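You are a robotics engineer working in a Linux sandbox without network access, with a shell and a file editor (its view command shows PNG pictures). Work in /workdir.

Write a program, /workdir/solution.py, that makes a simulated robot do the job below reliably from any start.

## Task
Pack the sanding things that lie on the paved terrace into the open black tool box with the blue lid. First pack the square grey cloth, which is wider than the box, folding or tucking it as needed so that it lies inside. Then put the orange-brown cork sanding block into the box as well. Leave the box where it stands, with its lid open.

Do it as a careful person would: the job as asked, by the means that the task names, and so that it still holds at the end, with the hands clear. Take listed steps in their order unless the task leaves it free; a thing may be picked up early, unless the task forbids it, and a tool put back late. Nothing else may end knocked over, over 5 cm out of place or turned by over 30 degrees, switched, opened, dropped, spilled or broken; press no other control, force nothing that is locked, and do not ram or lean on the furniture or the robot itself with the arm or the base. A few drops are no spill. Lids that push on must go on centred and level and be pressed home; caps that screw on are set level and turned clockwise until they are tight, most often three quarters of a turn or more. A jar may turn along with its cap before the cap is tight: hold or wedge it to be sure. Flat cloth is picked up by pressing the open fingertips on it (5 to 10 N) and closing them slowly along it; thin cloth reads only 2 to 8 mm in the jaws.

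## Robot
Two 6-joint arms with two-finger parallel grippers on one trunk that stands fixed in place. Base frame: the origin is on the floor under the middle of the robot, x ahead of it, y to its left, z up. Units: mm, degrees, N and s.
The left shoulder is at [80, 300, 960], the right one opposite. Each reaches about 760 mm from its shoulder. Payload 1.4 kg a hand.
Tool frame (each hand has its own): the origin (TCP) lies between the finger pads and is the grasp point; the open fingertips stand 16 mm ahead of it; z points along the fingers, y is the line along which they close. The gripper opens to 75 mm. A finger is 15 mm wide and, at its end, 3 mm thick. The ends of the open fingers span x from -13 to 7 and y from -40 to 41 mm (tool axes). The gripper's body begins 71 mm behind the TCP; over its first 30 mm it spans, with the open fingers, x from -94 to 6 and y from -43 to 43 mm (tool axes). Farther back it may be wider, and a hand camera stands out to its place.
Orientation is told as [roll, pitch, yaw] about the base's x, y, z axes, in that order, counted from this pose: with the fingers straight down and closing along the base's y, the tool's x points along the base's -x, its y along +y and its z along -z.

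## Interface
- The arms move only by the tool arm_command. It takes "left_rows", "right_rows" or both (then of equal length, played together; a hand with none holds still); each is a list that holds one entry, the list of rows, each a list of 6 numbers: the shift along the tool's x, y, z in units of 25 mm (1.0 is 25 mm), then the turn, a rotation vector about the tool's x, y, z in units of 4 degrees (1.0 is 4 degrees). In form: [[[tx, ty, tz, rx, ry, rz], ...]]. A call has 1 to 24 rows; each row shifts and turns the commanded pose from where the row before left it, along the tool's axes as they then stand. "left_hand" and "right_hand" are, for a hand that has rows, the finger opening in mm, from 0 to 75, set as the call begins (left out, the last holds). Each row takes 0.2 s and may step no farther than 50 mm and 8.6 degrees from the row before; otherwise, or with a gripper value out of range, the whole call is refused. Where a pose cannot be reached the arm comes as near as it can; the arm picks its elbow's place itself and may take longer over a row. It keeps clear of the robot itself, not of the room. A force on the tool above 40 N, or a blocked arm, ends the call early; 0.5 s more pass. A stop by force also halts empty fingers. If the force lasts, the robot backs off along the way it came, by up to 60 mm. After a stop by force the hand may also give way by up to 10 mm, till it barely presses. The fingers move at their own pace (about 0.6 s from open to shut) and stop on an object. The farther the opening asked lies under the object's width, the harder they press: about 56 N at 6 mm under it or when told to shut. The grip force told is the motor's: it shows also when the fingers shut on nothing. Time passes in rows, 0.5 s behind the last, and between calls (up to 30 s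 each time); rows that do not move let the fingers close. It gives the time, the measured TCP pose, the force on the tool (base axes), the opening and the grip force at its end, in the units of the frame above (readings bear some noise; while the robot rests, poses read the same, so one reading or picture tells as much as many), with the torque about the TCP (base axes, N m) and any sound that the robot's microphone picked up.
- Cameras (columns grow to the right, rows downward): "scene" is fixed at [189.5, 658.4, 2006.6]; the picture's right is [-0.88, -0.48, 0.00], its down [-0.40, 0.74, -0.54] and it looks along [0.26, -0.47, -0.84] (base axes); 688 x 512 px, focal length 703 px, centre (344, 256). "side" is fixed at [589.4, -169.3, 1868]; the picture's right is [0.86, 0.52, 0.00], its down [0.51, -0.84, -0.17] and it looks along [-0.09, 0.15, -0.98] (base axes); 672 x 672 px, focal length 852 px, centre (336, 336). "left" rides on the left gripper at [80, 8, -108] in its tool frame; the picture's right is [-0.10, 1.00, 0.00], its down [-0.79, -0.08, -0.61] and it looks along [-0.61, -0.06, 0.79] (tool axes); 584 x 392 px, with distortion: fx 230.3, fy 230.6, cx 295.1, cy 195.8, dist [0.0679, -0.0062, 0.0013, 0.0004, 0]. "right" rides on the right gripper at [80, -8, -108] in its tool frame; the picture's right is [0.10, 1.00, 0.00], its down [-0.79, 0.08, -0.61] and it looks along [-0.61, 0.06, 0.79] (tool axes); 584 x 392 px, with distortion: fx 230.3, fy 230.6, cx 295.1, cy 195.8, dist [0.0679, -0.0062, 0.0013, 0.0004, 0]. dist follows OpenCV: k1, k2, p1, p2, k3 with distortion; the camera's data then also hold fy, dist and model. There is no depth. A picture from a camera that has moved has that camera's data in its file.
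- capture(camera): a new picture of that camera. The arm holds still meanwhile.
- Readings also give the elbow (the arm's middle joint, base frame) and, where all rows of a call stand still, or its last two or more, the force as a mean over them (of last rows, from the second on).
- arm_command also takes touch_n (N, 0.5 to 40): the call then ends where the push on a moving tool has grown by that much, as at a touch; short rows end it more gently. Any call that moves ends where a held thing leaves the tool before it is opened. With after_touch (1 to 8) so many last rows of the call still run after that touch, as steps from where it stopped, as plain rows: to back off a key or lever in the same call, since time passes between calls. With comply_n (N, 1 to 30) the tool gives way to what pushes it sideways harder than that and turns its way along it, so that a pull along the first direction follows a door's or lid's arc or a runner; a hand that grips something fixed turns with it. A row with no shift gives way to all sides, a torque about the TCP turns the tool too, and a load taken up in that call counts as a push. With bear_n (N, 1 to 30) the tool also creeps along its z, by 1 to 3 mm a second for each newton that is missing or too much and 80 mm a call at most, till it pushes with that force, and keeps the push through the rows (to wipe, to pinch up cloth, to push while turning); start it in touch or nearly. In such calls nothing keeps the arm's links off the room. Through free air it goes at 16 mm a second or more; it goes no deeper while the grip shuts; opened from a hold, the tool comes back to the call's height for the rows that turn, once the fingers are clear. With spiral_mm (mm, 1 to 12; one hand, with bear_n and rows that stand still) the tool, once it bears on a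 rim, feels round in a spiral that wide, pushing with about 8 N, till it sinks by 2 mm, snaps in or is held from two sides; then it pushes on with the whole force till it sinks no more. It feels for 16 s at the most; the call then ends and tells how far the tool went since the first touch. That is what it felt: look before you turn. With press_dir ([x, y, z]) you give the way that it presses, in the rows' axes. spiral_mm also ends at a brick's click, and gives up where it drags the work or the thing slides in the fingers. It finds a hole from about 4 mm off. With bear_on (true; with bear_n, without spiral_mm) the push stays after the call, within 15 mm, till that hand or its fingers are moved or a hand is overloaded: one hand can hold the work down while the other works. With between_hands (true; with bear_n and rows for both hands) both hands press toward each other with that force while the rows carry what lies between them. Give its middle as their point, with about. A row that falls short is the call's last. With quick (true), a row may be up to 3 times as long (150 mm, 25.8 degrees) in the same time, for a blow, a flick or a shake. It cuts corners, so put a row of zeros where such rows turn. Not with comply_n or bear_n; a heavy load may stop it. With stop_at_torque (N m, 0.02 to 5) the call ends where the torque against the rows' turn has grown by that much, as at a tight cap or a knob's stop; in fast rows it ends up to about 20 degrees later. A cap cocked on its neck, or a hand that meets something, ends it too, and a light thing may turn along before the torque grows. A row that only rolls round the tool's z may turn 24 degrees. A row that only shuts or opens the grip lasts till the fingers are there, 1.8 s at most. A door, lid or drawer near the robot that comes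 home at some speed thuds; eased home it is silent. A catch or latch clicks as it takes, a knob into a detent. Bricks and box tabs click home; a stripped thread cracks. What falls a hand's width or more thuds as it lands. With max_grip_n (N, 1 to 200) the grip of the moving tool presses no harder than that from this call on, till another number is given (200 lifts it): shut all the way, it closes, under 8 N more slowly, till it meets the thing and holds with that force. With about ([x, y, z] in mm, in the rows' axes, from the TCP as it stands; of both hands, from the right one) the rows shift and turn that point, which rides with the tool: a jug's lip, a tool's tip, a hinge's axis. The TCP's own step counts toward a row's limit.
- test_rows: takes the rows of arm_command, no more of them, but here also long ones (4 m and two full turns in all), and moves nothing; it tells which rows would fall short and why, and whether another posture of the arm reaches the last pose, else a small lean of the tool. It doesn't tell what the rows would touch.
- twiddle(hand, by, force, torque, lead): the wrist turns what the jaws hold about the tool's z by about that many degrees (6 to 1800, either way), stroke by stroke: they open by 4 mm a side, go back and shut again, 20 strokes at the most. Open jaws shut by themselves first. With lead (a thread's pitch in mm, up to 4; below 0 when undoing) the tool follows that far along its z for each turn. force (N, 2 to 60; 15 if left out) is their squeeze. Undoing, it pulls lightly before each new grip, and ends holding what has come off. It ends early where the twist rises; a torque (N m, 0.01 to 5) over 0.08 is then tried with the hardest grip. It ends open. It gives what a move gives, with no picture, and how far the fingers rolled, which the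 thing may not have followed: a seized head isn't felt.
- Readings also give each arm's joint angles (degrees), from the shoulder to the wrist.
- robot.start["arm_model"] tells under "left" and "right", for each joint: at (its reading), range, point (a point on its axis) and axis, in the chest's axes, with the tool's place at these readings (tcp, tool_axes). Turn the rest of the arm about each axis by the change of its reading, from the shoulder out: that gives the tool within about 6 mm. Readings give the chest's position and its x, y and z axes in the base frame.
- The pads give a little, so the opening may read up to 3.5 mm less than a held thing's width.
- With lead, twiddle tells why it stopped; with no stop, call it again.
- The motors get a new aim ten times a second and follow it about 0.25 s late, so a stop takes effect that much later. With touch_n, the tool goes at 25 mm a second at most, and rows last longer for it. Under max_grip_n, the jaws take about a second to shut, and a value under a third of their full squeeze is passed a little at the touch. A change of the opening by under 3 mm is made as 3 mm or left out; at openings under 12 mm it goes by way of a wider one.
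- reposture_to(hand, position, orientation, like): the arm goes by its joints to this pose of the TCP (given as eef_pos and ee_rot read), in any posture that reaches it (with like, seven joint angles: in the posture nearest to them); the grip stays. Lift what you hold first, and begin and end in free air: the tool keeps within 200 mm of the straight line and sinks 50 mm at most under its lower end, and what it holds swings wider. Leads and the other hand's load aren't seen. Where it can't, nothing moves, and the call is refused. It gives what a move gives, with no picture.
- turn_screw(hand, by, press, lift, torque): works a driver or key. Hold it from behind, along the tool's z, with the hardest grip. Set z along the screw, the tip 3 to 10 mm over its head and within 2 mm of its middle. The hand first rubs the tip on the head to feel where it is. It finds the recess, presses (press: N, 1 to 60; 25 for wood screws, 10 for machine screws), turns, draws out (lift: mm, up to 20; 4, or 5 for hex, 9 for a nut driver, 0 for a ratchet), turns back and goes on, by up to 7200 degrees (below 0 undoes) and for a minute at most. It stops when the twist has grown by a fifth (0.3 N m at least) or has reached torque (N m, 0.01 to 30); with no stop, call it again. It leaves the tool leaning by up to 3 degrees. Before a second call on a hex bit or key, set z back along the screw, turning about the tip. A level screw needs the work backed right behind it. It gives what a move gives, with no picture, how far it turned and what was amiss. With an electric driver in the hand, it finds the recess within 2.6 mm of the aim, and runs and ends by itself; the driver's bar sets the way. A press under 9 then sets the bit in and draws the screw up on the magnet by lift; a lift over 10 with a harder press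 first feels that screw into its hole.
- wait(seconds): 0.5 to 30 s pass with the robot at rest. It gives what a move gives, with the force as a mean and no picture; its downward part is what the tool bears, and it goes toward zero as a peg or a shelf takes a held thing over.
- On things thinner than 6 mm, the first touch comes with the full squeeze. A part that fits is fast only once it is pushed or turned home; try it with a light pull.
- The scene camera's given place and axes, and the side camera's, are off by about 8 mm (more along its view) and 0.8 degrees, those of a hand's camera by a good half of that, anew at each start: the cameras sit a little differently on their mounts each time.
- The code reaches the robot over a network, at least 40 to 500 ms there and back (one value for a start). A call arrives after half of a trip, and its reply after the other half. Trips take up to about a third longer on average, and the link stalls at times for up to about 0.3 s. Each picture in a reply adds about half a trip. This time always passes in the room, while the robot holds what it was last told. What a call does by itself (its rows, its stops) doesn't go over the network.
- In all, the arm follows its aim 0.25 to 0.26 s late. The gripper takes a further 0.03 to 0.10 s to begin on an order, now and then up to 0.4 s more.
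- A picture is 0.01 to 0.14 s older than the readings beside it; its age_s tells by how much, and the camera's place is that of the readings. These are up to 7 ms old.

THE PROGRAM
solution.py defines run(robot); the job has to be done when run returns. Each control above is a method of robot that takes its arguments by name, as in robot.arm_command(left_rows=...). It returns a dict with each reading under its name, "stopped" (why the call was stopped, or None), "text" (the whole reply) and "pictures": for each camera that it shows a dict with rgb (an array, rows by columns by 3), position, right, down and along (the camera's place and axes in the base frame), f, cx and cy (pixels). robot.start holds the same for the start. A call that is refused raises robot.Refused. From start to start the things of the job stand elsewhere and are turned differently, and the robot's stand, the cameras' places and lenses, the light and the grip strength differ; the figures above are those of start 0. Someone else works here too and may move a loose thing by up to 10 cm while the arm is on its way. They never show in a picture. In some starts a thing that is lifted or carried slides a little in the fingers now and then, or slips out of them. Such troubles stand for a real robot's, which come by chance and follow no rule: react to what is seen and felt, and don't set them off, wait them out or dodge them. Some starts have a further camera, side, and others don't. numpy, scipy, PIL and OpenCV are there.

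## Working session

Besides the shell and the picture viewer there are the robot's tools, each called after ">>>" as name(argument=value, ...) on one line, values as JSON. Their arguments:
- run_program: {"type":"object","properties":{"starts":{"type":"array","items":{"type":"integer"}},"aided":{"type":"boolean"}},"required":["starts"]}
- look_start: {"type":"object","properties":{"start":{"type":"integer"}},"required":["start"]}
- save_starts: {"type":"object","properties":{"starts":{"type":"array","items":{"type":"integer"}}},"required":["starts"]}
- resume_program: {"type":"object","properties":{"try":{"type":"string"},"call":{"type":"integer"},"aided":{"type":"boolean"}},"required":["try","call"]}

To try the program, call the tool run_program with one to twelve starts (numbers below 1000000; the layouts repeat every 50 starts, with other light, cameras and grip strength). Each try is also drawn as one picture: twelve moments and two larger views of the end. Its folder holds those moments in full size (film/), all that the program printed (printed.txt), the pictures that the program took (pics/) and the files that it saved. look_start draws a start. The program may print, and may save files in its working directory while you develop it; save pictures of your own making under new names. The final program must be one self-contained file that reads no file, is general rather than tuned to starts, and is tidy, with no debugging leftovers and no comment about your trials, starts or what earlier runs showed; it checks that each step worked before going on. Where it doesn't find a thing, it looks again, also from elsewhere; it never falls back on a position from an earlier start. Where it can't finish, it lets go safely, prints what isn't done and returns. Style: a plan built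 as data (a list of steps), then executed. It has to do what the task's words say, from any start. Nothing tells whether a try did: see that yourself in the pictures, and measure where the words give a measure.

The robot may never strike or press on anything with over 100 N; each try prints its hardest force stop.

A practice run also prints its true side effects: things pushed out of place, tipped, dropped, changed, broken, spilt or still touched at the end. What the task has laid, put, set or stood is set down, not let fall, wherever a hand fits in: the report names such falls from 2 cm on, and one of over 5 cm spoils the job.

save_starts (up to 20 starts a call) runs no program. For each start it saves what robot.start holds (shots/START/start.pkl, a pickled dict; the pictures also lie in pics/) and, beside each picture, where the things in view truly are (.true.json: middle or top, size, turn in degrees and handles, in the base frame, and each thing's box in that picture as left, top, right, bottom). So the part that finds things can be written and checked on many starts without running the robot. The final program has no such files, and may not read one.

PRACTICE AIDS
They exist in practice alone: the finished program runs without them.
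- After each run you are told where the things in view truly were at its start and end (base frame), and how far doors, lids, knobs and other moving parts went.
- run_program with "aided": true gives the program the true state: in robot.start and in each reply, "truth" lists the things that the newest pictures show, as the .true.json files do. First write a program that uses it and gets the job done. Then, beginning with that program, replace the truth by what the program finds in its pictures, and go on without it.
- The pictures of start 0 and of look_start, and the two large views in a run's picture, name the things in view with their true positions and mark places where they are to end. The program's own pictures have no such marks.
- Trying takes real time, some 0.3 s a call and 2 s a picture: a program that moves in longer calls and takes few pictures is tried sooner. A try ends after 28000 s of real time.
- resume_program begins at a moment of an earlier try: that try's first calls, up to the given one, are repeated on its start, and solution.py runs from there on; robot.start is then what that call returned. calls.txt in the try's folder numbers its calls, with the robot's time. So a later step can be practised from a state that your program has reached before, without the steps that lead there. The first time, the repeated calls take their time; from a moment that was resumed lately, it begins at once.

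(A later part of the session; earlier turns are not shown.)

```bash
cd /workdir && cat src/f_belief.py src/g_arm.py src/h_plan.py
```

```text
# ---------------------------------------------------------------- what is known

class Belief:
    """The places of things and the errors of joints and cameras, in one Kalman filter."""

    def __init__(self):
        self.slots, self.mean, self.cover = {}, np.zeros(0), np.zeros((0, 0))

    def __getitem__(self, name):
        return self.mean[self.slots[name]]

    def assume(self, name, value, spread):
        """Starts these numbers anew, independent of all the others."""
        if name not in self.slots:
            self.slots[name] = len(self.mean) + np.arange(len(spread))
            self.mean, self.cover = (np.pad(a, (0, len(spread))) for a in (self.mean, self.cover))
        slot = self.slots[name]
        self.mean[slot] = value
        self.cover[slot] = self.cover[:, slot] = 0
        self.cover[slot, slot] = np.square(spread)

    def absorb(self, predict, look, play):
        """Learns from a picture; predict gives its view in the thing's frame, as now believed."""
        view, mean, slopes = predict(), self.mean, []
        for step in 1e-4 * np.eye(len(mean)):
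            self.mean = mean + step
            other = predict()
            slopes.append(np.r_[other.eye - view.eye, to_rotvec(other.axes @ view.axes.T)] / 1e-4)
        self.mean, slopes = mean, np.array(slopes)
        before = slopes.T @ self.cover @ slopes + np.diag(play ** 2)
        found = look.register(view, before)
        if found:
            fix, after = found
            gain = self.cover @ slopes @ np.linalg.inv(before)
            self.mean = mean + gain @ fix
            self.cover = self.cover - gain @ (before - after) @ gain.T
            self.last = fix  #DBG
        return bool(found)


# ---------------------------------------------------------------- moving an arm

MOST_ROWS = 24
JOINT_TRAVEL = np.array([450, 450, 350, 220, 160, 80])      # mm a radian, roughly
FRICTION_LAG = np.array([0.22, 0.58, 0.45, 0.35, 0.4, 0.33]) * DEG
ARM_ERROR = np.r_[np.array([0, -0.95, 0.9, 0.4, 0, 0, 1, -0.3, 0.7]) * DEG, -2, 0, 0]
ARM_SPREAD = np.r_[np.array([0.6, 0.5, 0.5, 2.5, 2, 2.2, 0.3, 0.3, 0.3]) * DEG, 2.5, 2.5, 2.5]
MOUNT_SPREAD = np.repeat([4.0, 0.45 * DEG], 3)
ARM_PLAY = np.repeat([1.0, 0.25 * DEG], 3)
STEADY = np.repeat([0.5, 0.05 * DEG], 3)


class Trouble(Exception):
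    """A step did not work out; it may be tried again."""


class Arm:
    """Commands one arm. aim is its commanded pose; trim is how far that leads the posture."""

    def __init__(self, robot, name, belief):
        self.robot, self.name, self.belief, self.reading = robot, name, belief, robot.start
        self.motors = Kinematics(robot.start["arm_model"][name],
                                 np.array(robot.start["chest position"]))
        self.side = np.sign(self.motors.base[1])
        self.rest = np.array([75 * self.side, -8, 100, 58, 0, 0]) * DEG
        self.aim, self.trim = self.read_pose(), np.zeros(6)
        self.opening, self.box_views = OPEN, 0
        belief.assume(name + " joints", ARM_ERROR, ARM_SPREAD)
        belief.assume(name, 0, MOUNT_SPREAD)
        self.develop(robot.start["pictures"][name])

    @property
    def kin(self):
        return self.motors.corrected(self.belief[self.name + " joints"])

    def read_pose(self):
        turned = Rotation.from_euler("xyz", self.reading[self.name + "_ee_rot"], degrees=True)
        return np.array(self.reading[self.name + "_eef_pos"]), turned.as_matrix() @ FINGERS_DOWN

    def posture(self):
        return self.motors.solve(*self.read_pose())[0]

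    def pose(self):
        return self.kin.pose(self.posture())

    def width(self):
        return self.reading[self.name + "_gripper_width"]

    def holds(self):
        return self.width() > self.opening + 1.5

    def balls(self, opening=OPEN):
        return hand_balls(opening, 8 * self.side)

    def order(self, rows):
        return {self.name + "_rows": [rows], self.name + "_hand": float(self.opening)}

    def play(self, poses):
        """Sends the poses as rows."""
        rows = []
        for (start, before), (tcp, axes) in zip([self.aim, *poses], poses):
            rows.append(np.r_[(tcp - start) @ before / 25,
                              to_rotvec(before.T @ axes) / (4 * DEG)].tolist())
        self.reading = self.robot.arm_command(**self.order(rows))
        self.aim, (tcp, axes), stopped = poses[-1], self.read_pose(), self.reading["stopped"]
        miss = max(norm(tcp - self.aim[0]), 300 * norm(to_rotvec(axes.T @ self.aim[1])))
        if stopped or miss > 16 or "out of reach" in self.reading["text"]:
            print('miss', miss, str([l for l in self.reading["text"].split("\n") if not l.startswith(("left_", "right_", "chest", "time")) and 'allow' not in l]), self.posture() / DEG)  #DBG
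            self.take_aim()
        if stopped or miss > 45:
            raise Trouble(stopped or f"the {self.name} arm did not get there")

    def take_aim(self):
        """Makes the aim known again after the robot has changed it by itself."""
        self.aim, self.trim = self.read_pose(), np.zeros(6)
        with suppress(self.robot.Refused):
            self.reading = self.robot.reposture_to(
                hand=self.name, position=list(self.reading[self.name + "_eef_pos"]),
                orientation=list(self.reading[self.name + "_ee_rot"]),
                like=list(self.reading[self.name + "_joint angles"]))

    def pause(self):
        self.play([self.aim] * 4)

    def set_fingers(self, opening):
        self.opening = min(opening, OPEN)
        self.pause()

    def bear_down(self, force, stages):
        """Presses straight down through these stages, each a count of rows, opening and shift."""
        axes = self.pose()[1]
        for count, self.opening, shift in stages:
            row = np.r_[shift @ axes / 25 / count, 0, 0, 0].tolist()
            self.reading = self.robot.arm_command(**self.order([row] * count), bear_n=force,
                                                  press_dir=(-UP @ axes).tolist())
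            print('   bear', self.pose()[0], self.width(), self.reading[self.name + '_ft_force'], self.reading['stopped'] and 'stop')  #DBG
        self.take_aim()

    def follow(self, postures, pace=1.0):
        """Moves through these postures on straight lines of the joints, leading their friction."""
        knots = np.vstack([self.posture(), postures])
        fine = np.vstack([knots[:1], *between(knots[:-1], knots[1:], 200)])
        tcp, axes = self.motors.pose(fine)
        twist = norm(to_rotvec(np.swapaxes(axes[:-1], 1, 2) @ axes[1:]))
        rows = np.r_[0, np.cumsum(np.maximum(norm(np.diff(tcp, axis=0)) / 36, twist / (6 * DEG)))]
        count = int(rows[-1] / pace) + 1
        marks = np.r_[0, np.arange(count) + 0.5, count] / count * rows[-1]
        path = fine[np.minimum(np.searchsorted(rows, marks), len(fine) - 1)]
        lead = FRICTION_LAG * np.tanh(np.diff(path, axis=0) / (0.08 * DEG)) + self.trim
        poses = list(zip(*self.motors.pose(path[1:] + lead)))
        self.play(poses[:MOST_ROWS])
        if len(poses) > MOST_ROWS:
            self.follow(knots[rows[::200] > marks[MOST_ROWS]], pace)

    def settle(self, q, within=2.0):
        """Trims the command until the soft joints come to this posture; returns the miss."""
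        for _ in range(2):
            if norm(self.kin.pose(q)[0] - self.pose()[0]) > within:
                print('      settle', self.kin.pose(q)[0] - self.pose()[0], (q - self.posture()) / DEG)  #DBG
                self.trim = np.clip(self.trim + 0.6 * (q - self.posture()), -0.7 * DEG, 0.7 * DEG)
                self.follow(q)
        return norm(self.kin.pose(q)[0] - self.pose()[0])

    def develop(self, picture):
        """Keeps the picture as a view in the tool frame; the fingertips show how the camera sits."""
        self.sight = View(picture).into(*self.read_pose())
        if self.width() > OPEN - 1:
            self.belief.absorb(self.view_in_tool, FINGER_LOOK, STEADY)
        hand = [self.view_in_tool().paint(piece) for piece in hand_pieces(self.width())]
        self.sight.free = ~grow(np.any(hand, 0), 3)

    def view_in_tool(self):
        return self.sight.moved(self.belief[self.name])

    def view(self):
        """The last picture, as long as the arm has not moved."""
        return self.view_in_tool().out_of(*self.pose())

    def look(self):
        self.develop(self.robot.capture(camera=self.name)["pictures"][self.name])
        if "box" in self.belief.slots:
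            self.box_views += self.belief.absorb(
                lambda: self.view().seen_by(Box(*self.belief["box"])), BOX_LOOK, ARM_PLAY)
            print('   look', self.box_views, self.belief.last / [1, 1, 1, DEG, DEG, DEG], self.belief["box"] / [1, 1, DEG])  #DBG
        return self.view()


# ---------------------------------------------------------------- planning motions

CLUTTER_TOP = TERRACE + 115.0
TRAVEL_HEIGHT = TERRACE + 205.0
CLOTH_HEIGHT = TERRACE + 450.0               # clears the rim also if it is held far off its middle
HANGING_CLOTH = balls(xyz(0, 0, [-55, -130, -200, -260]), [25, 55, 55, 40])         # from the TCP
TIP_CORNERS = lattice([-7, 7], [-40, 40], [FINGERTIP])
RIM = np.vstack([lattice(np.linspace(-1, 1, 7) * TUB[0], [-TUB[1], TUB[1]], [TUB[2] + 2]),
                 lattice([-TUB[0], TUB[0]], [0], [TUB[2] + 2])])
INSIDE_MARKS = np.vstack([RIM, lattice([-150, -75, 0, 75, 150], [-50, 50], [20])])
BOX_MARKS = np.vstack([RIM, lattice([-210, 0, 210], [150], [330])])
APPROACH = np.array([0, 32])
HOVER = np.array([0, 15, 45])[:, None, None] * UP
STROKE = 100.0                               # of the hand, to slide the block
FOLLOWING = 0.6                              # the share of it that the soft wrist passes on
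BERTH_RANGES = [([-160, -60, yaw - 0.9, -0.5, -0.3], [160, 60, yaw + 0.9, 0.5, 0.3])
                for yaw in np.arange(4) * np.pi / 2]
BERTH_RANGES += [([-140, -40, yaw - 0.4, -0.2, low], [140, 40, yaw + 0.4, 0.2, high])
                 for yaw in (0, np.pi)
                 for low, high in ((-1.68, -1.46), (-1.3, -0.3), (0.3, 1.3), (1.46, 1.68))]


class Held(namedtuple("Held", "half origin axes")):
    """The block's frame in the tool's. Between the pads it can slide (x, z) and pivot."""

    def pose(self):
        return np.zeros(3)

    def at(self, slip):
        pivot = turn(1, slip[2])
        return Held(self.half, pivot @ self.origin + [slip[0], 0, slip[1]], pivot @ self.axes)

    def balls(self):
        inner = lattice(*(np.linspace(15 - h, h - 15, round(h / 15)) for h in self.half))
        return np.vstack([balls(points @ self.axes.T + self.origin, radius) for points, radius in
                          ((inner + UP * self.half, 17), (block_corners(self.half), 2))])


def sinking(axes, half):
    """How far the middle of a block that touches down like this sinks till it rests."""
    upright = abs(axes[..., 2, :])
    return upright @ half - half[np.argmax(upright / half * [0.6, 0.6, 1], -1)]


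class Planner:
    """Chooses postures and ways for one arm, with what it holds, around the box."""

    def __init__(self, arm, box, opening=OPEN, held=None, hanging=None, margin=0.0):
        self.arm, self.kin, self.box, self.hanging, self.margin = arm, arm.kin, box, hanging, margin
        self.hand = arm.balls(opening) if held is None else np.vstack([arm.balls(opening), held])

    def clearance(self, q):
        """The least gap to the box; an overlap counts the more the deeper it is under the rim."""
        centres, radii = self.kin.body(q, self.hand)
        gaps = self.box.distance(centres) - radii
        depths = np.maximum(TERRACE + TUB[2] - centres[..., 2], 0)
        return (gaps + np.minimum(gaps, 0) * depths / 5).min(-1)

    def squeeze(self, q, room=35.0):
        """A penalty for slow moves close to the box."""
        gap = self.clearance(q) - self.margin
        return lack(gap, room) + 20 * lack(gap, 12) + 1000 * lack(gap, 5)

    def crowding(self, q, room=50.0):
        """A penalty for travelling near the box, the things around it or the robot's trunk."""
        centres, radii = self.kin.body(q, self.hand)
        penalty = lack((self.box.distance(centres) - radii).min(-1), room)
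        hand, radii = centres[..., -len(self.hand):, :], self.hand[:, 3]
        penalty += lack((hand[..., 2] - radii).min(-1), CLUTTER_TOP + 25)
        for column in (self.kin.base[:2], 0, self.kin.base[:2] * [1, -1]):
            penalty += lack(norm(hand[..., :2] - column).min(-1), 150)
        if self.hanging is not None:
            centres = self.kin.pose(q)[0][..., None, :] + self.hanging[:, :3]
            gaps = np.minimum(self.box.distance(centres), centres[..., 2] - CLUTTER_TOP)
            penalty += lack((gaps - self.hanging[:, 3]).min(-1), 20) / 2
        return penalty

    def near(self, cost, q, span, **effort):
        """The cheapest posture within this span of each joint around q."""
        q = np.clip(q, self.kin.low, self.kin.high)
        return evolve(cost, np.maximum(q - span, self.kin.low), np.minimum(q + span, self.kin.high),
                      **effort)[0]

    def route(self, start, goal):
        """Postures that lead through free air to the goal."""
        line = between(start, goal, 3)

        def vias(detours):
            return np.clip(line[:2] + detours.reshape(-1, 2, 6), self.kin.low, self.kin.high)

        def cost(detours):
            ends = np.ones((len(detours), 1, 1))
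            knots = np.concatenate([start * ends, vias(detours), goal * ends], 1)
            lengths = norm(np.diff(knots, axis=1) * JOINT_TRAVEL)
            rated = self.crowding(between(knots[:, :-1], knots[:, 1:], 10))
            return ((lengths * (1 + rated.mean(-1) / 100)).sum(1) + (lengths ** 2).sum(1) / 1000
                    + rated.max((1, 2)) / 2)

        if self.crowding(between(start, goal, 40)).max() < 50:
            return line
        span = np.tile([0.6, 0.6, 0.7, 0.7, 0.7, 0.9], 2)
        return np.vstack([*vias(evolve(cost, -span, span, first=400, size=50, rounds=45)[0]), goal])

    def climb(self, q, top, extra=lambda tcp: 0):
        """Postures that lead from q, as straight as the box allows, up to this height."""
        path, bottom = [q], self.kin.pose(q)[0][2]
        for z in np.linspace(bottom, top, max(int((top - bottom + 90) / 50), 1))[1:]:
            last, below = path[-1], self.kin.pose(path[-1])[0]

            def cost(c):
                tcp = self.kin.pose(c)[0]
                return (5 * (tcp[:, 2] - z) ** 2 + 0.2 * norm((tcp - below)[:, :2]) ** 2 + extra(tcp)
                        + self.squeeze(between(last, c, 2)).mean(-1)
                        + 0.02 * norm((c - last) * JOINT_TRAVEL) ** 2)

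            path.append(self.near(cost, last, 0.35, first=300, size=50, rounds=35))

    def viewpoint(self, targets, distance, like, likeness=1.0):
        """A posture, rather like the given one, from which the camera looks down on the targets."""
        sight, middle = self.arm.view_in_tool(), targets.mean(0)
        margin = blur(~grow(np.pad(~sight.free[1:-1, 1:-1], 1, constant_values=True), 12), 10)

        def cost(q):
            tcp, axes = self.kin.pose(q)
            eye = tcp + axes @ sight.eye
            shown = sample(margin, sight.project((targets - tcp[:, None]) @ axes))
            shown *= ~self.box_hides(eye[:, None], targets)
            return (3000 * (1 - shown.mean(1)) + (norm(eye - middle) - distance) ** 2 / 40
                    + 1500 * lack(unit(eye - middle)[:, 2], 0.9) + 5 * self.crowding(q)
                    + likeness * norm((q - like) * [300, 300, 300, 300, 300, 300]))

        return self.near(cost, like, np.array([0.9, 1.2, 1.2, 1.4, 1.3, 2.2]), first=1500, size=60)

    def box_hides(self, eye, points):
        eye, points = self.box.to_own(eye), self.box.to_own(points)
        share = (TUB[2] - points[:, 2]) / np.maximum(eye[..., 2] - points[:, 2], 1)
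        at_rim = points + (eye - points) * np.maximum(share, 0)[..., None]
        within = [(abs(p[..., :2]) < TUB[:2]).all(-1) for p in (points, at_rim)]
        return LID_SHAPE.hides(eye, points) | (within[0] != within[1])

    def over(self, point, roll=0.0):
        """A posture with the TCP at the point and the tool as upright as the reach allows."""
        tilts = np.arange(0, 90, 3) * DEG
        q, short = self.kin.solve(point, self.kin.leaning(point, tilts, 0, roll))
        return q[np.argmin(short)]

    def pinch(self, cloth):
        """Postures from the cloth up to 45 mm over it, with both fingertips at one height."""

        def poses(v):
            place = cloth.origin + cloth.leeway * xyz(v[:, 0], v[:, 1], 0)
            axes = self.kin.leaning(place, 0, 0, v[:, 2]) @ turn(1, v[:, 3])
            return place - FINGERTIP * axes[..., 2] + HOVER, axes

        def cost(v):
            tcp, axes = poses(v)
            q, short = self.kin.solve(tcp, axes)
            return ((50 * short ** 2 + self.squeeze(q, 25)).sum(0)
                    + norm(cloth.leeway * v[:, :2]) ** 2 + 1e5 * (axes[..., 1] @ cloth.across) ** 2
                    + 60 * v[:, 2] ** 2 + 2000 * (v[:, 3] + 0.15) ** 2)

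        best, value = evolve(cost, [-1, -1, -1.9, -0.8], [1, 1, 1.9, 0.5], first=1000, size=60)
        print('pinch', best, value)  #DBG
        if value > 20000:
            raise Trouble("it lies where the hand can't get at it")
        return self.kin.solve(*poses(best[None]))[0][:, 0]

    def cloth_delivery(self, end):
        """Postures from where the cloth is let go, near this end of the box, up till it hangs."""

        def off_centre(tcp):
            wanted = np.clip(50 + 0.55 * (tcp[:, 2] - TERRACE - TUB[2]), 50, TUB[1] - 5)
            depth = self.box.depth_within(tcp)
            return 3 * lack(depth, wanted) + 0.3 * lack(depth, TUB[1])

        def posture(v):
            tcp = self.box.to_base(v[:, :3])
            return self.kin.solve(tcp, self.kin.leaning(tcp, *v[:, 3:].T))

        def cost(v):
            q, short = posture(v)
            return (50 * short ** 2 + self.squeeze(q) + off_centre(self.box.to_base(v[:, :3]))
                    + 0.02 * (v[:, 0] - 95 * end) ** 2 + 0.3 * (v[:, 2] - 70) ** 2
                    + 100 * norm(v[:, 3:5]) ** 2)

        ranges = [([-160, -60, 70, -0.4, -1.2, roll], [160, 60, 120, 1.3, 1.2, roll + 2.4])
                  for roll in (-2.4, 0)]
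        best = evolve_each(cost, ranges, first=1500, size=70, rounds=70)
        return self.climb(posture(best[None])[0][0], CLOTH_HEIGHT, off_centre)

    def grasp(self, block, grips):
        """Postures at each grip and on the way to it, their shortfall, and the block in the hand.

        A grip is: which way round, place along the block, fingertip height, pitch and side lean.
        """
        way, along, height, pitch, lean = grips.T
        squared = turn(2, way) @ turn(1, pitch) @ FINGERS_DOWN
        axes = turn(0, lean) @ squared
        lowest = (axes[..., 2, :] @ TIP_CORNERS.T).min(-1)
        tcp = xyz(along * block.half[0], 0, 2 * (block.half[2] - BLOCK[2]) + height - lowest)
        back = np.multiply.outer(APPROACH, unit(turn(0, lean)[..., 2] - 0.5 * axes[..., 2]))
        line = tcp - 0.6 * FINGERTIP * axes[..., 2] * [0, 1, 0] + back
        in_tool = np.swapaxes(squared, -1, -2)
        return (*self.kin.solve(block.to_base(line), block.axes @ axes),
                Held(block.half, -(in_tool @ tcp[..., None])[..., 0], in_tool))

    def scraping(self, q, block):
        """A penalty for coming low over the ground, the more so the farther from the block."""
        centres, radii = self.kin.body(q, self.hand)
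        litter = np.minimum(norm((centres - block.origin)[..., :2]) + radii - 85, 60)
        return lack(centres[..., 2] - radii, block.origin[2] + litter).max(-1)

    def rate_grips(self, block, grips):
        line, short, held = self.grasp(block, grips)
        return held, (300 * short[0] ** 2 + 100 * short[1] ** 2 + 3 * self.squeeze(line, 24).max(0)
                      + self.scraping(line[0], block)
                      + (grips[:, 1:] - [0, 7, 0, 0]) ** 2 @ [800, 6, 400, 15000])

    def rate_berths(self, held, heap, berths):
        """A berth is how the block meets the box's floor: x, y, yaw, roll and pitch.

        Where the hand can't get deep enough to lay it flat, it sets it on its far end.
        """
        x, y, yaw, roll, pitch = berths.T
        lying = turn(2, self.box.yaw + yaw) @ turn(0, roll) @ turn(1, pitch)
        corners = block_corners(held.half) @ np.swapaxes(lying, -1, -2)
        place = self.box.to_base(xyz(x, y, TUB_FLOOR + 1 - corners[..., 2].min(-1)))
        axes = lying @ np.swapaxes(held.axes, -1, -2)
        q, short = self.kin.solve(place - (axes @ held.origin[..., None])[..., 0], axes)
        fall = sinking(lying, held.half)
        return q, (300 * short ** 2 + self.squeeze(q) + 200 * (roll ** 2 + pitch ** 2)
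                   + 800 * ramp(fall, 13, 20) + 10 * fall + 300 * lack(43, fall)
                   + 3 * lack(self.box.depth_within(place[..., None, :] + corners).min(-1), 32)
                   + 0.08 * lack(norm((place - heap)[..., :2]), 150))

    def grip_for(self, block, heap):
        """The grip that suits both taking the block up and setting it down, and that berth."""

        def cost(v):
            held, rating = self.rate_grips(block, v[:, :5])
            return rating + self.rate_berths(held, heap, v[:, 5:])[1]

        ranges = [([way, -0.75, 6, -0.85, -0.2, *low], [way, 0.75, 14, 0.6, 0.2, *high])
                  for way in (0, np.pi) for low, high in BERTH_RANGES]
        return np.split(evolve_each(cost, ranges, first=2500, size=80, rounds=150), 2)

    def awkward(self, block, grip):
        line, short, _ = self.grasp(block, grip)
        return abs(grip[-1]) > 4.5 * DEG or short.max() > 1 or self.clearance(line).min() < 10

    def slide(self, block):
        """Postures from the block's top upward, and the stroke that draws it free and nearer."""
        outline = block.to_base(lattice(np.linspace(-1, 1, 5), [-1, 1], [2]) * block.half)
        shares = np.array([0.3, 0.65, 1])[:, None, None]

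        def motion(v):
            spot = block.to_base(xyz(v[:, 0], v[:, 1], 2) * block.half)
            axes, stroke = self.kin.leaning(spot, *v[:, 2:5].T), STROKE * turn(2, v[:, 5])[..., 0]
            tcp = spot - FINGERTIP * axes[..., 2]
            way = np.vstack([tcp + HOVER, tcp + shares * stroke])
            return *self.kin.solve(way, axes), stroke

        def cost(v):
            q, short, stroke = motion(v)
            passed = outline + (FOLLOWING * shares * stroke)[..., None, :]
            return ((50 * short ** 2 + self.squeeze(q, 25)).sum(0) + self.scraping(q[0], block)
                    + lack(self.box.distance(passed).min(-1), 90).mean(0)
                    + 20 * norm((block.origin + stroke - self.kin.base)[:, :2] - [380, 0])
                    + v[:, :5] ** 2 @ [600, 3000, 600, 1000, 60])

        best, value = evolve(cost, [-0.7, -0.4, -0.3, -0.9, -1.9, 0],
                             [0.7, 0.4, 1.1, 0.9, 1.9, 2 * np.pi], first=1500, size=60, rounds=80)
        print('slide', best / [1 / 55, 1 / 31, DEG, DEG, DEG, DEG], value)  #DBG
        q, short, stroke = motion(best[None])
        feasible = short.max() < 5 and self.clearance(q).min() > 0
        return (q[:len(HOVER), 0], stroke[0]) if feasible else None

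    def adapt(self, block, grip):
        """The grip, pitched no more than is needed to reach the block where it is now seen."""
        changes = np.linspace(-0.2, 0.2, 81)
        grips = grip + np.outer(changes, [0, 0, 0, 1, 0])
        return grips[np.argmin(self.rate_grips(block, grips)[1] + 20000 * changes ** 2)]

    def berth_for(self, held, heap, planned):
        """The best berth for the block as it is now held."""
        nearby = planned + np.outer([-1, 1], [15, 15, 0.1, 0.1, 0.15])
        return evolve_each(lambda v: self.rate_berths(held, heap, v)[1], [nearby, *BERTH_RANGES],
                           first=1000, size=60, rounds=70)
```

```bash
cd /workdir && cat src/i_scene.py src/j_steps.py dev/spy.py
```

```text
# ---------------------------------------------------------------- looking around

class Scene:
    """The robot's two arms and fixed cameras, and the box between them."""

    def __init__(self, robot):
        self.robot, self.belief = robot, Belief()
        self.arms = [Arm(robot, name, self.belief) for name in ("left", "right")]
        self.cameras = [name for name in ("side", "scene") if name in robot.start["pictures"]]
        for name in self.cameras:
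            self.belief.assume(name, 0, 2 * MOUNT_SPREAD)

    @property
    def box(self):
        return Box(*self.belief["box"]) if "box" in self.belief.slots else None

    def adopt(self, box):
        self.belief.assume("box", box.pose(), [50, 50, 0.2])
        for arm in self.arms:
            arm.box_views = min(arm.box_views, 1)

    def planner(self, arm, **load):
        return Planner(arm, self.box, **load)

    def travel(self, arm, goal, pace=1.0, **load):
        arm.trim = np.zeros(6)
        arm.follow(self.planner(arm, **load).route(arm.posture(), goal), pace)

    def overview(self):
        """Views of the fixed cameras. Finds the box anew if it isn't where it was."""
        sights = {name: View(self.robot.capture(camera=name)["pictures"][name])
                  for name in self.cameras}
        for arm in self.arms:
            centres, radii = arm.kin.body(arm.posture(), arm.balls())
            for sight in sights.values():
                sight.blank_balls(centres, radii + 20)

        def view(name):
            return sights[name].moved(self.belief[name])

        known = self.box
        seen = [BOX_LOOK.find(view(name), known) for name in self.cameras]
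        seen = [box for box in seen if box]
        if seen and (not known or min(box.shift_from(known) for box in seen) > 12):
            print('box anew', seen[0].pose())  #DBG
            self.adopt(seen[0])
            for name in self.cameras:
                self.belief.absorb(lambda: view(name).seen_by(self.box), BOX_LOOK, STEADY)
        return [view(name) for name in self.cameras]

    def look_at(self, arm, targets, distance, roll=0.0, likeness=1.0):
        """Takes the hand's camera to where it sees the targets, and returns its view."""
        self.clear_away(but=arm)
        planner = self.planner(arm)
        like = planner.over(np.r_[(2 * targets.mean(0) + arm.motors.base)[:2] / 3,
                                  TRAVEL_HEIGHT + 60], roll)
        self.travel(arm, planner.viewpoint(targets, distance, like, likeness))
        return arm.look()

    def calibrate(self, arm):
        """Learns the arm's errors by looking at the box from several postures."""
        for roll, distance in ((1.2, 430), (-1.2, 400), (0, 330), (0.6, 480), (-0.6, 350)):
            if arm.box_views < 3:
                self.look_at(arm, self.box.to_base(BOX_MARKS), distance, arm.side * roll)
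        if arm.box_views < 2:
            raise Trouble(f"the {arm.name} hand's camera does not make out the box")

    def rise(self, arm, top=TRAVEL_HEIGHT, **load):
        """Takes the hand up into free air."""
        if arm.pose()[0][2] < top - 30:
            arm.follow(self.planner(arm, **load).climb(arm.posture(), top), 0.5)

    def free_hand(self, arm):
        """Lets go, rises and opens the fingers wide."""
        if arm.holds():
            arm.set_fingers(arm.width() + 25)
        self.rise(arm, opening=arm.opening)
        if arm.opening < OPEN:
            arm.set_fingers(OPEN)

    def stow(self, arm):
        if abs(arm.posture() - arm.rest).max() > 0.1:
            self.free_hand(arm)
            self.travel(arm, arm.rest)

    def clear_away(self, but=None):
        for arm in self.arms:
            if arm is not but:
                self.stow(arm)

    def survey(self):
        """Views of the fixed cameras with both arms out of the way."""
        self.clear_away()
        return self.overview()

    def nearer_arm(self, point):
        return min(self.arms, key=lambda arm: norm(arm.motors.base - point))


# ---------------------------------------------------------------- the job

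SEARCH_SPOTS = xyz([500, 650, 420, 500, 650, 420], [350, 220, 600, -350, -220, -600], TERRACE)


def square(middle, half):
    return middle + lattice([-half, 0, half], [-half, 0, half], [0])


class Packing:
    """The steps of the job. Each raises Trouble where it didn't work out.

    way_up and way_in are postures, lowest first, over where a thing was taken and in the box.
    """

    def __init__(self, robot):
        self.scene = Scene(robot)
        self.arm = self.scene.arms[0]
        self.cloth = self.heap = self.block = self.grip = self.berth = self.held = None
        self.way_up = self.way_in = self.overhang = self.views = None
        self.hold_ups = 0

    def lift_hands(self):
        """Up and a little outward, which is away from whatever stands between the hands."""
        for arm in self.scene.arms:
            (tcp, axes), facing = arm.pose(), turn(2, arm.posture()[0])
            tilted = facing @ turn(1, -np.arange(0, 45, 3) * DEG) @ facing.T @ axes
            q, short = arm.kin.solve(tcp + 75 * UP, tilted)
            goal = q[np.argmin(short)] + [arm.side * 7 * DEG, 0, 0, 0, 0, 0]
            arm.follow(np.clip(goal, arm.kin.low, arm.kin.high), 0.5)

    def find_box(self):
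        scene = self.scene
        scene.overview()
        for arm in scene.arms:
            box = None if scene.box else BOX_LOOK.find(arm.look())
            if box:
                scene.adopt(box)
        if not scene.box:
            raise Trouble("the tool box is not to be seen")

    def calibrate(self):
        self.scene.calibrate(self.arm)

    def expect_hold(self):
        if not self.arm.holds():
            raise Trouble("the hand is empty")

    def search(self, hints, finder, distance):
        """Looks from close by at the hinted places, then all over; a stray find is looked at too."""
        scene = self.scene

        def find_at(spot):
            view = scene.look_at(scene.nearer_arm(spot), square(spot, distance / 3), distance)
            return finder(view, scene.box)

        for spot in [*hints, *SEARCH_SPOTS]:
            found = find_at(spot)
            if found and norm(found.origin - spot) > 80:
                found = find_at(found.origin)
            if found:
                return found
        raise Trouble("it is not to be seen")

    def hover(self, postures):
        """Goes down these postures, lowest first, till the fingertips are about to touch."""
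        scene, arm = self.scene, self.arm
        above = scene.planner(arm, opening=arm.opening).climb(postures[-1], TRAVEL_HEIGHT - 30)
        self.way_up = np.vstack([postures[:-1], above])
        scene.travel(arm, self.way_up[-1])
        arm.follow(self.way_up[:0:-1], 0.5)
        arm.settle(self.way_up[1], 4)

    def look_inside(self):
        scene, arm = self.scene, self.arm
        scene.free_hand(arm)
        close = scene.look_at(arm, scene.box.to_base(INSIDE_MARKS), 340, likeness=0.3)
        self.views = [close, *scene.survey()]

    # ------------------------------------------------------------ the cloth

    def find_cloth(self):
        scene = self.scene
        hints = cloth_hints(scene.survey(), scene.box)
        self.cloth = self.overhang or self.search(hints, cloth_on_terrace, 400)
        self.arm = scene.nearer_arm(self.cloth.origin)

    def reach_for_cloth(self):
        scene, arm = self.scene, self.arm
        if not self.overhang:
            self.cloth = cloth_on_terrace(scene.look_at(arm, square(self.cloth.origin, 140), 330),
                                          scene.box)
        if not self.cloth:
            raise Trouble("it is no longer where it was")
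        self.hover(scene.planner(arm).pinch(self.cloth))

    def pinch_cloth(self):
        self.arm.follow(self.way_up[0], 0.15)
        self.arm.bear_down(7, [(6, OPEN, STILL), (3, 55, STILL), (3, 35, STILL), (3, 15, STILL),
                               (4, 0, STILL)])

    def lift_cloth(self):
        self.expect_hold()
        self.scene.rise(self.arm, CLOTH_HEIGHT, opening=10)
        self.expect_hold()

    def lower_cloth(self):
        scene, arm = self.scene, self.arm
        scene.overview()
        end = np.sign(scene.box.axes[:, 0] @ [0.3, arm.side, 0])
        self.way_in = scene.planner(arm, opening=arm.width() + 25).cloth_delivery(end)
        scene.travel(arm, self.way_in[-1], 0.6, opening=10, hanging=HANGING_CLOTH)
        arm.pause()
        self.expect_hold()
        arm.follow(self.way_in[::-1], 0.3)

    def release_cloth(self):
        self.arm.set_fingers(self.arm.width() + 28)
        self.arm.follow(self.way_in[:-2], 0.4)

    def check_cloth(self):
        self.overhang = cloth_on_rim(self.views, self.scene.box)
        self.heap = cloth_in_box(self.views, self.scene.box)
        if self.overhang:
            raise Trouble("it hangs over the rim")
        if self.heap is None:
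            raise Trouble("it is not in the box")

    # ------------------------------------------------------------ the sanding block

    def find_block(self):
        seen = [find_block(view, self.scene.box) for view in self.scene.survey()] + [self.block]
        self.block = self.search([block.origin for block in seen if block], find_block, 330)
        self.arm = self.scene.nearer_arm(self.block.origin)

    def measure_block(self, view):
        """Places the block by the hand's last picture; returns how far that moves it."""
        scene, arm, before = self.scene, self.arm, self.block
        block = find_block(view, scene.box)
        if not block:
            raise Trouble("the sanding block is no longer where it was")
        half_turns = np.pi * round((before.yaw - block.yaw) / np.pi)
        scene.belief.assume("block", block.pose() + [0, 0, half_turns], [20, 20, 0.2])
        scene.belief.absorb(lambda: behind_box(arm.view(), scene.box).seen_by(
            block.at(scene.belief["block"])), block.look, ARM_PLAY)
        self.block = block.at(scene.belief["block"])
        print('block', self.block.pose() / [1, 1, DEG], scene.belief.last / [1, 1, 1, DEG, DEG, DEG])  #DBG
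        return self.block.shift_from(before)

    def choose_grip(self):
        scene, arm = self.scene, self.arm
        self.measure_block(scene.look_at(arm, square(self.block.origin, 70), 260))
        self.grip, self.berth = scene.planner(arm).grip_for(self.block, self.heap)
        print('choice', self.grip / [DEG, 1 / 55, 1, DEG, DEG], self.berth / [1, 1, DEG, DEG, DEG])  #DBG

    def slide_block(self):
        """Where no square grip fits, the fingertips draw the block by its top to a better place."""
        scene, arm = self.scene, self.arm
        for _ in range(3):
            awkward = scene.planner(arm).awkward(self.block, self.grip)
            slide = awkward and scene.planner(arm, opening=0).slide(self.block)
            if not slide:
                return
            postures, stroke = slide
            arm.set_fingers(0)
            self.hover(postures)
            arm.follow(postures[0], 0.15)
            arm.bear_down(3, [(5, 0, STILL)])
            if arm.pose()[0][2] < arm.kin.pose(postures[0])[0][2] - 12:
                raise Trouble("the sanding block is not under the fingertips")
            arm.bear_down(3, [(3, 0, STILL), (24, 0, stroke)])
            scene.free_hand(arm)
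            self.block = self.block.at(self.block.pose() + FOLLOWING * stroke)
            self.choose_grip()

    def reach_for_block(self):
        scene, arm = self.scene, self.arm
        planner = scene.planner(arm)
        line = planner.grasp(self.block, self.grip)[0]
        print('plan', self.grip / [DEG, 1 / 55, 1, DEG, DEG], planner.clearance(line))  #DBG
        self.way_up = np.vstack([line[0], planner.climb(line[1], TRAVEL_HEIGHT)])
        scene.travel(arm, self.way_up[-1])
        arm.follow(self.way_up[:1:-1], 0.5)

    def grip_block(self):
        scene, arm = self.scene, self.arm
        for level in (1, 1, 0):
            if self.measure_block(arm.look()) > 22:
                raise Trouble("the sanding block has been moved")
            planner = scene.planner(arm)
            line, short, self.held = planner.grasp(self.block, planner.adapt(self.block, self.grip))
            if short.max() > 4 or planner.clearance(line).min() < -3:
                raise Trouble("it lies where the hand can't get at it")
            arm.follow(line[level], 0.25)
            miss = arm.settle(line[level])
            print('  tcp', self.block.to_own(arm.pose()[0]), miss)  #DBG
        if miss > 9:
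            raise Trouble("the fingers did not get down beside the block")
        arm.set_fingers(2 * self.block.half[1] - 12)
        print('  grip', arm.width())  #DBG
        if abs(arm.width() - 2 * self.block.half[1]) > 5:
            raise Trouble("the fingers did not close squarely on the block")

    def lift_block(self):
        self.expect_hold()
        self.scene.rise(self.arm, held=self.held.balls())
        self.expect_hold()

    def measure_hold(self):
        """Looks how the block sits between the fingers."""
        self.arm.look()
        look, view, before = self.block.look, self.arm.view_in_tool(), self.held
        self.held = max(before, look.fit(view, before), key=lambda h: look.match(view.seen_by(h)))
        print('  hold', look.match(view.seen_by(before)), look.match(view.seen_by(self.held)), self.held.origin - before.origin, to_rotvec(self.held.axes @ before.axes.T) / DEG)  #DBG

    def carry_block(self):
        scene, arm = self.scene, self.arm
        scene.overview()
        for _ in range(2):
            self.measure_hold()
            planner = scene.planner(arm, opening=arm.width() + 6, held=self.held.balls(),
                                    margin=8 * self.hold_ups)
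            self.berth = planner.berth_for(self.held, self.heap, self.berth)
            self.way_in = planner.climb(planner.rate_berths(self.held, self.heap, self.berth)[0],
                                        TRAVEL_HEIGHT + 40)
            print('  berth', self.berth / [1, 1, DEG, DEG, DEG], planner.clearance(self.way_in))  #DBG
            scene.travel(arm, self.way_in[-1], 0.6, held=self.held.balls())
            self.expect_hold()

    def lower_block(self):
        arm = self.arm
        arm.follow(self.way_in[:0:-1], 0.3)
        arm.settle(self.way_in[1], 3)
        arm.follow(self.way_in[0], 0.2)
        print('  down', arm.pose()[0] - arm.kin.pose(self.way_in[0])[0], arm.reading[arm.name + '_ft_force'])  #DBG
        arm.bear_down(3, [(3, arm.opening, STILL)])
        (tcp, axes), held = arm.pose(), self.held
        corners = tcp + (block_corners(held.half) @ held.axes.T + held.origin) @ axes.T
        gap = corners[:, 2].min() - TERRACE - TUB_FLOOR
        cushion = 30 * ramp(norm((corners - self.heap)[:, :2]).min(), 110, 60)
        print('  gap', gap, cushion, sinking(axes @ held.axes, held.half), arm.look() and '')  #DBG
        if gap - cushion > min(8 + 6 * self.hold_ups, 48 - sinking(axes @ held.axes, held.half)):
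            self.hold_ups += 1
            raise Trouble("it did not get down to the box's floor")

    def release_block(self):
        self.arm.set_fingers(self.arm.width() + 8)
        self.arm.follow(self.way_in, 0.3)

    def check_block(self):
        if not any(block_in_box(view, self.scene.box) for view in self.views):
            raise Trouble("it is not in the box")

    # ------------------------------------------------------------ giving up

    def put_back(self):
        """Sets what the hand still holds down where it was taken from."""
        scene, arm = self.scene, self.arm
        if arm.holds():
            scene.rise(arm, TRAVEL_HEIGHT + 40)
            scene.travel(arm, self.way_up[-1], 0.5, hanging=HANGING_CLOTH[:1])
            arm.follow(self.way_up[::-1], 0.3)

    def withdraw(self):
        if self.scene.box:
            self.scene.clear_away()


Step = namedtuple("Step", "what action again")       # again: where to go on after trouble

PLAN = [
    Step("lift the hands", Packing.lift_hands, "find the tool box"),
    Step("find the tool box", Packing.find_box, "lift the hands"),

    Step("find the cloth", Packing.find_cloth, "look for the cloth in the box"),
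    Step("calibrate the arm for the cloth", Packing.calibrate, "find the cloth"),
    Step("reach for the cloth", Packing.reach_for_cloth, "find the cloth"),
    Step("pinch the cloth", Packing.pinch_cloth, "find the cloth"),
    Step("lift the cloth", Packing.lift_cloth, "look for the cloth in the box"),
    Step("lower the cloth into the box", Packing.lower_cloth, "lift the cloth"),
    Step("release the cloth", Packing.release_cloth, "look for the cloth in the box"),
    Step("look for the cloth in the box", Packing.look_inside, "look for the cloth in the box"),
    Step("see that the cloth lies inside", Packing.check_cloth, "find the cloth"),

    Step("find the block", Packing.find_block, "look at the packed box"),
    Step("calibrate the arm for the block", Packing.calibrate, "find the block"),
    Step("choose a grip on the block", Packing.choose_grip, "find the block"),
    Step("slide the block into easy reach", Packing.slide_block, "find the block"),
    Step("reach for the block", Packing.reach_for_block, "find the block"),
    Step("grip the block", Packing.grip_block, "find the block"),
    Step("lift the block", Packing.lift_block, "look at the packed box"),
    Step("carry the block over the box", Packing.carry_block, "lift the block"),
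    Step("set the block down in the box", Packing.lower_block, "lift the block"),
    Step("release the block", Packing.release_block, "look at the packed box"),
    Step("look at the packed box", Packing.look_inside, "look at the packed box"),
    Step("see that the block lies inside", Packing.check_block, "find the block"),
    Step("see that the cloth still lies inside", Packing.check_cloth, "look at the packed box"),
]
GIVING_UP = [Step("put back what is held", Packing.put_back, None),
             Step("take the hands away", Packing.withdraw, None)]
TRIES = 5


def attempt(robot, job, step):
    """Runs a step and tells whether it worked. A picture that can't be made out is a failure."""
    try:
        robot.step = step.what  #DBG
        step.action(job)
    except (Trouble, robot.Refused, ValueError, IndexError, cv2.error) as trouble:
        if not isinstance(trouble, Trouble): print(traceback.format_exc()[-600:])  #DBG
        print(f"Could not {step.what}: {trouble}")
        return False
    return True


def run(robot):
    job, names = Packing(robot), [step.what for step in PLAN]
    index, failures = 0, [0] * len(PLAN)
    robot.job = job  #DBG
    while index < len(PLAN):
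        if attempt(robot, job, PLAN[index]):
            index += 1
            continue
        failures[index] += 1
        if failures[index] == TRIES:
            for step in GIVING_UP:
                attempt(robot, job, step)
            print("Not done:", "; ".join(names[index:]))
            return
        index = names.index(PLAN[index].again)
    print("Done: the cloth and the sanding block lie in the tool box.")


import pickle, builtins, traceback, zlib
np.set_printoptions(precision=1, suppress=True, linewidth=200)
_run, _log = run, []
class Spy:
    step = ''
    def __init__(s, r):
        s.r, s.Refused, s.start, s.shots, s.t, s.truth = r, r.Refused, dict(r.start), [], 0, {}
        if NOSIDE: s.start['pictures'] = {k: v for k, v in s.start['pictures'].items() if k != 'side'}
        s.note(s.start)
    def note(s, out):
        for t in out.get('truth') or []:
            if t['name'] in ('rag', 'tool box', 'sanding block'):
                v = np.r_[t['centre'], t.get('yaw') or 0]; old = s.truth.get(t['name'])
                if old is None or abs(v - old).max() > 1.5:
                    s.truth[t['name']] = v; print('      TRUE', t['name'], v, t.get('top_z', ''))
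    def __getattr__(s, name):
        def call(**k):
            out = getattr(s.r, name)(**k); s.t = out.get('time', s.t); s.note(out)
            if name == 'capture' and 'job' in s.__dict__:
                sc = s.job.scene; p = dict(out['pictures'][k['camera']]); p.pop('rgb')
                s.shots.append((k['camera'], s.step, p, copy.deepcopy(sc.belief.__dict__), [{a: b for a, b in A.reading.items() if a != 'pictures'} for A in sc.arms], dict(s.truth)))
            return out
        return call
_play, _moves = Arm.play, []
def play(self, poses, *a, **k):
    qs = np.array([self.motors.solve(*p)[0] for p in [self.aim] + poses]); q0 = self.posture()
    _play(self, poses, *a, **k)
    if 'bear_n' not in k: _moves.append((self.name, self.robot.step, qs, q0, self.posture()))
Arm.play = play
def run(robot):
    global print
    spy = None
    def print(*a):
        _log.append(f"{spy.t if spy else 0:.0f} #{len(spy.shots) if spy else 0} " + ' '.join(f'{x:.2f}' if isinstance(x, (float, np.floating)) else str(x) for x in a))
        if ':' in _log[-1] or 'one.' in _log[-1]: builtins.print(_log[-1][:230])
    spy = Spy(robot)
    try: _run(spy)
    except Exception: builtins.print(traceback.format_exc()[-900:])
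    print('end'); pickle.dump(_moves, open('moves.pkl', 'wb'))
    open('log.txt', 'w').write('\n'.join(_log) + '\n')
    pickle.dump(({k: v for k, v in spy.start.items()}, spy.shots), open('shots.pkl', 'wb'))
```

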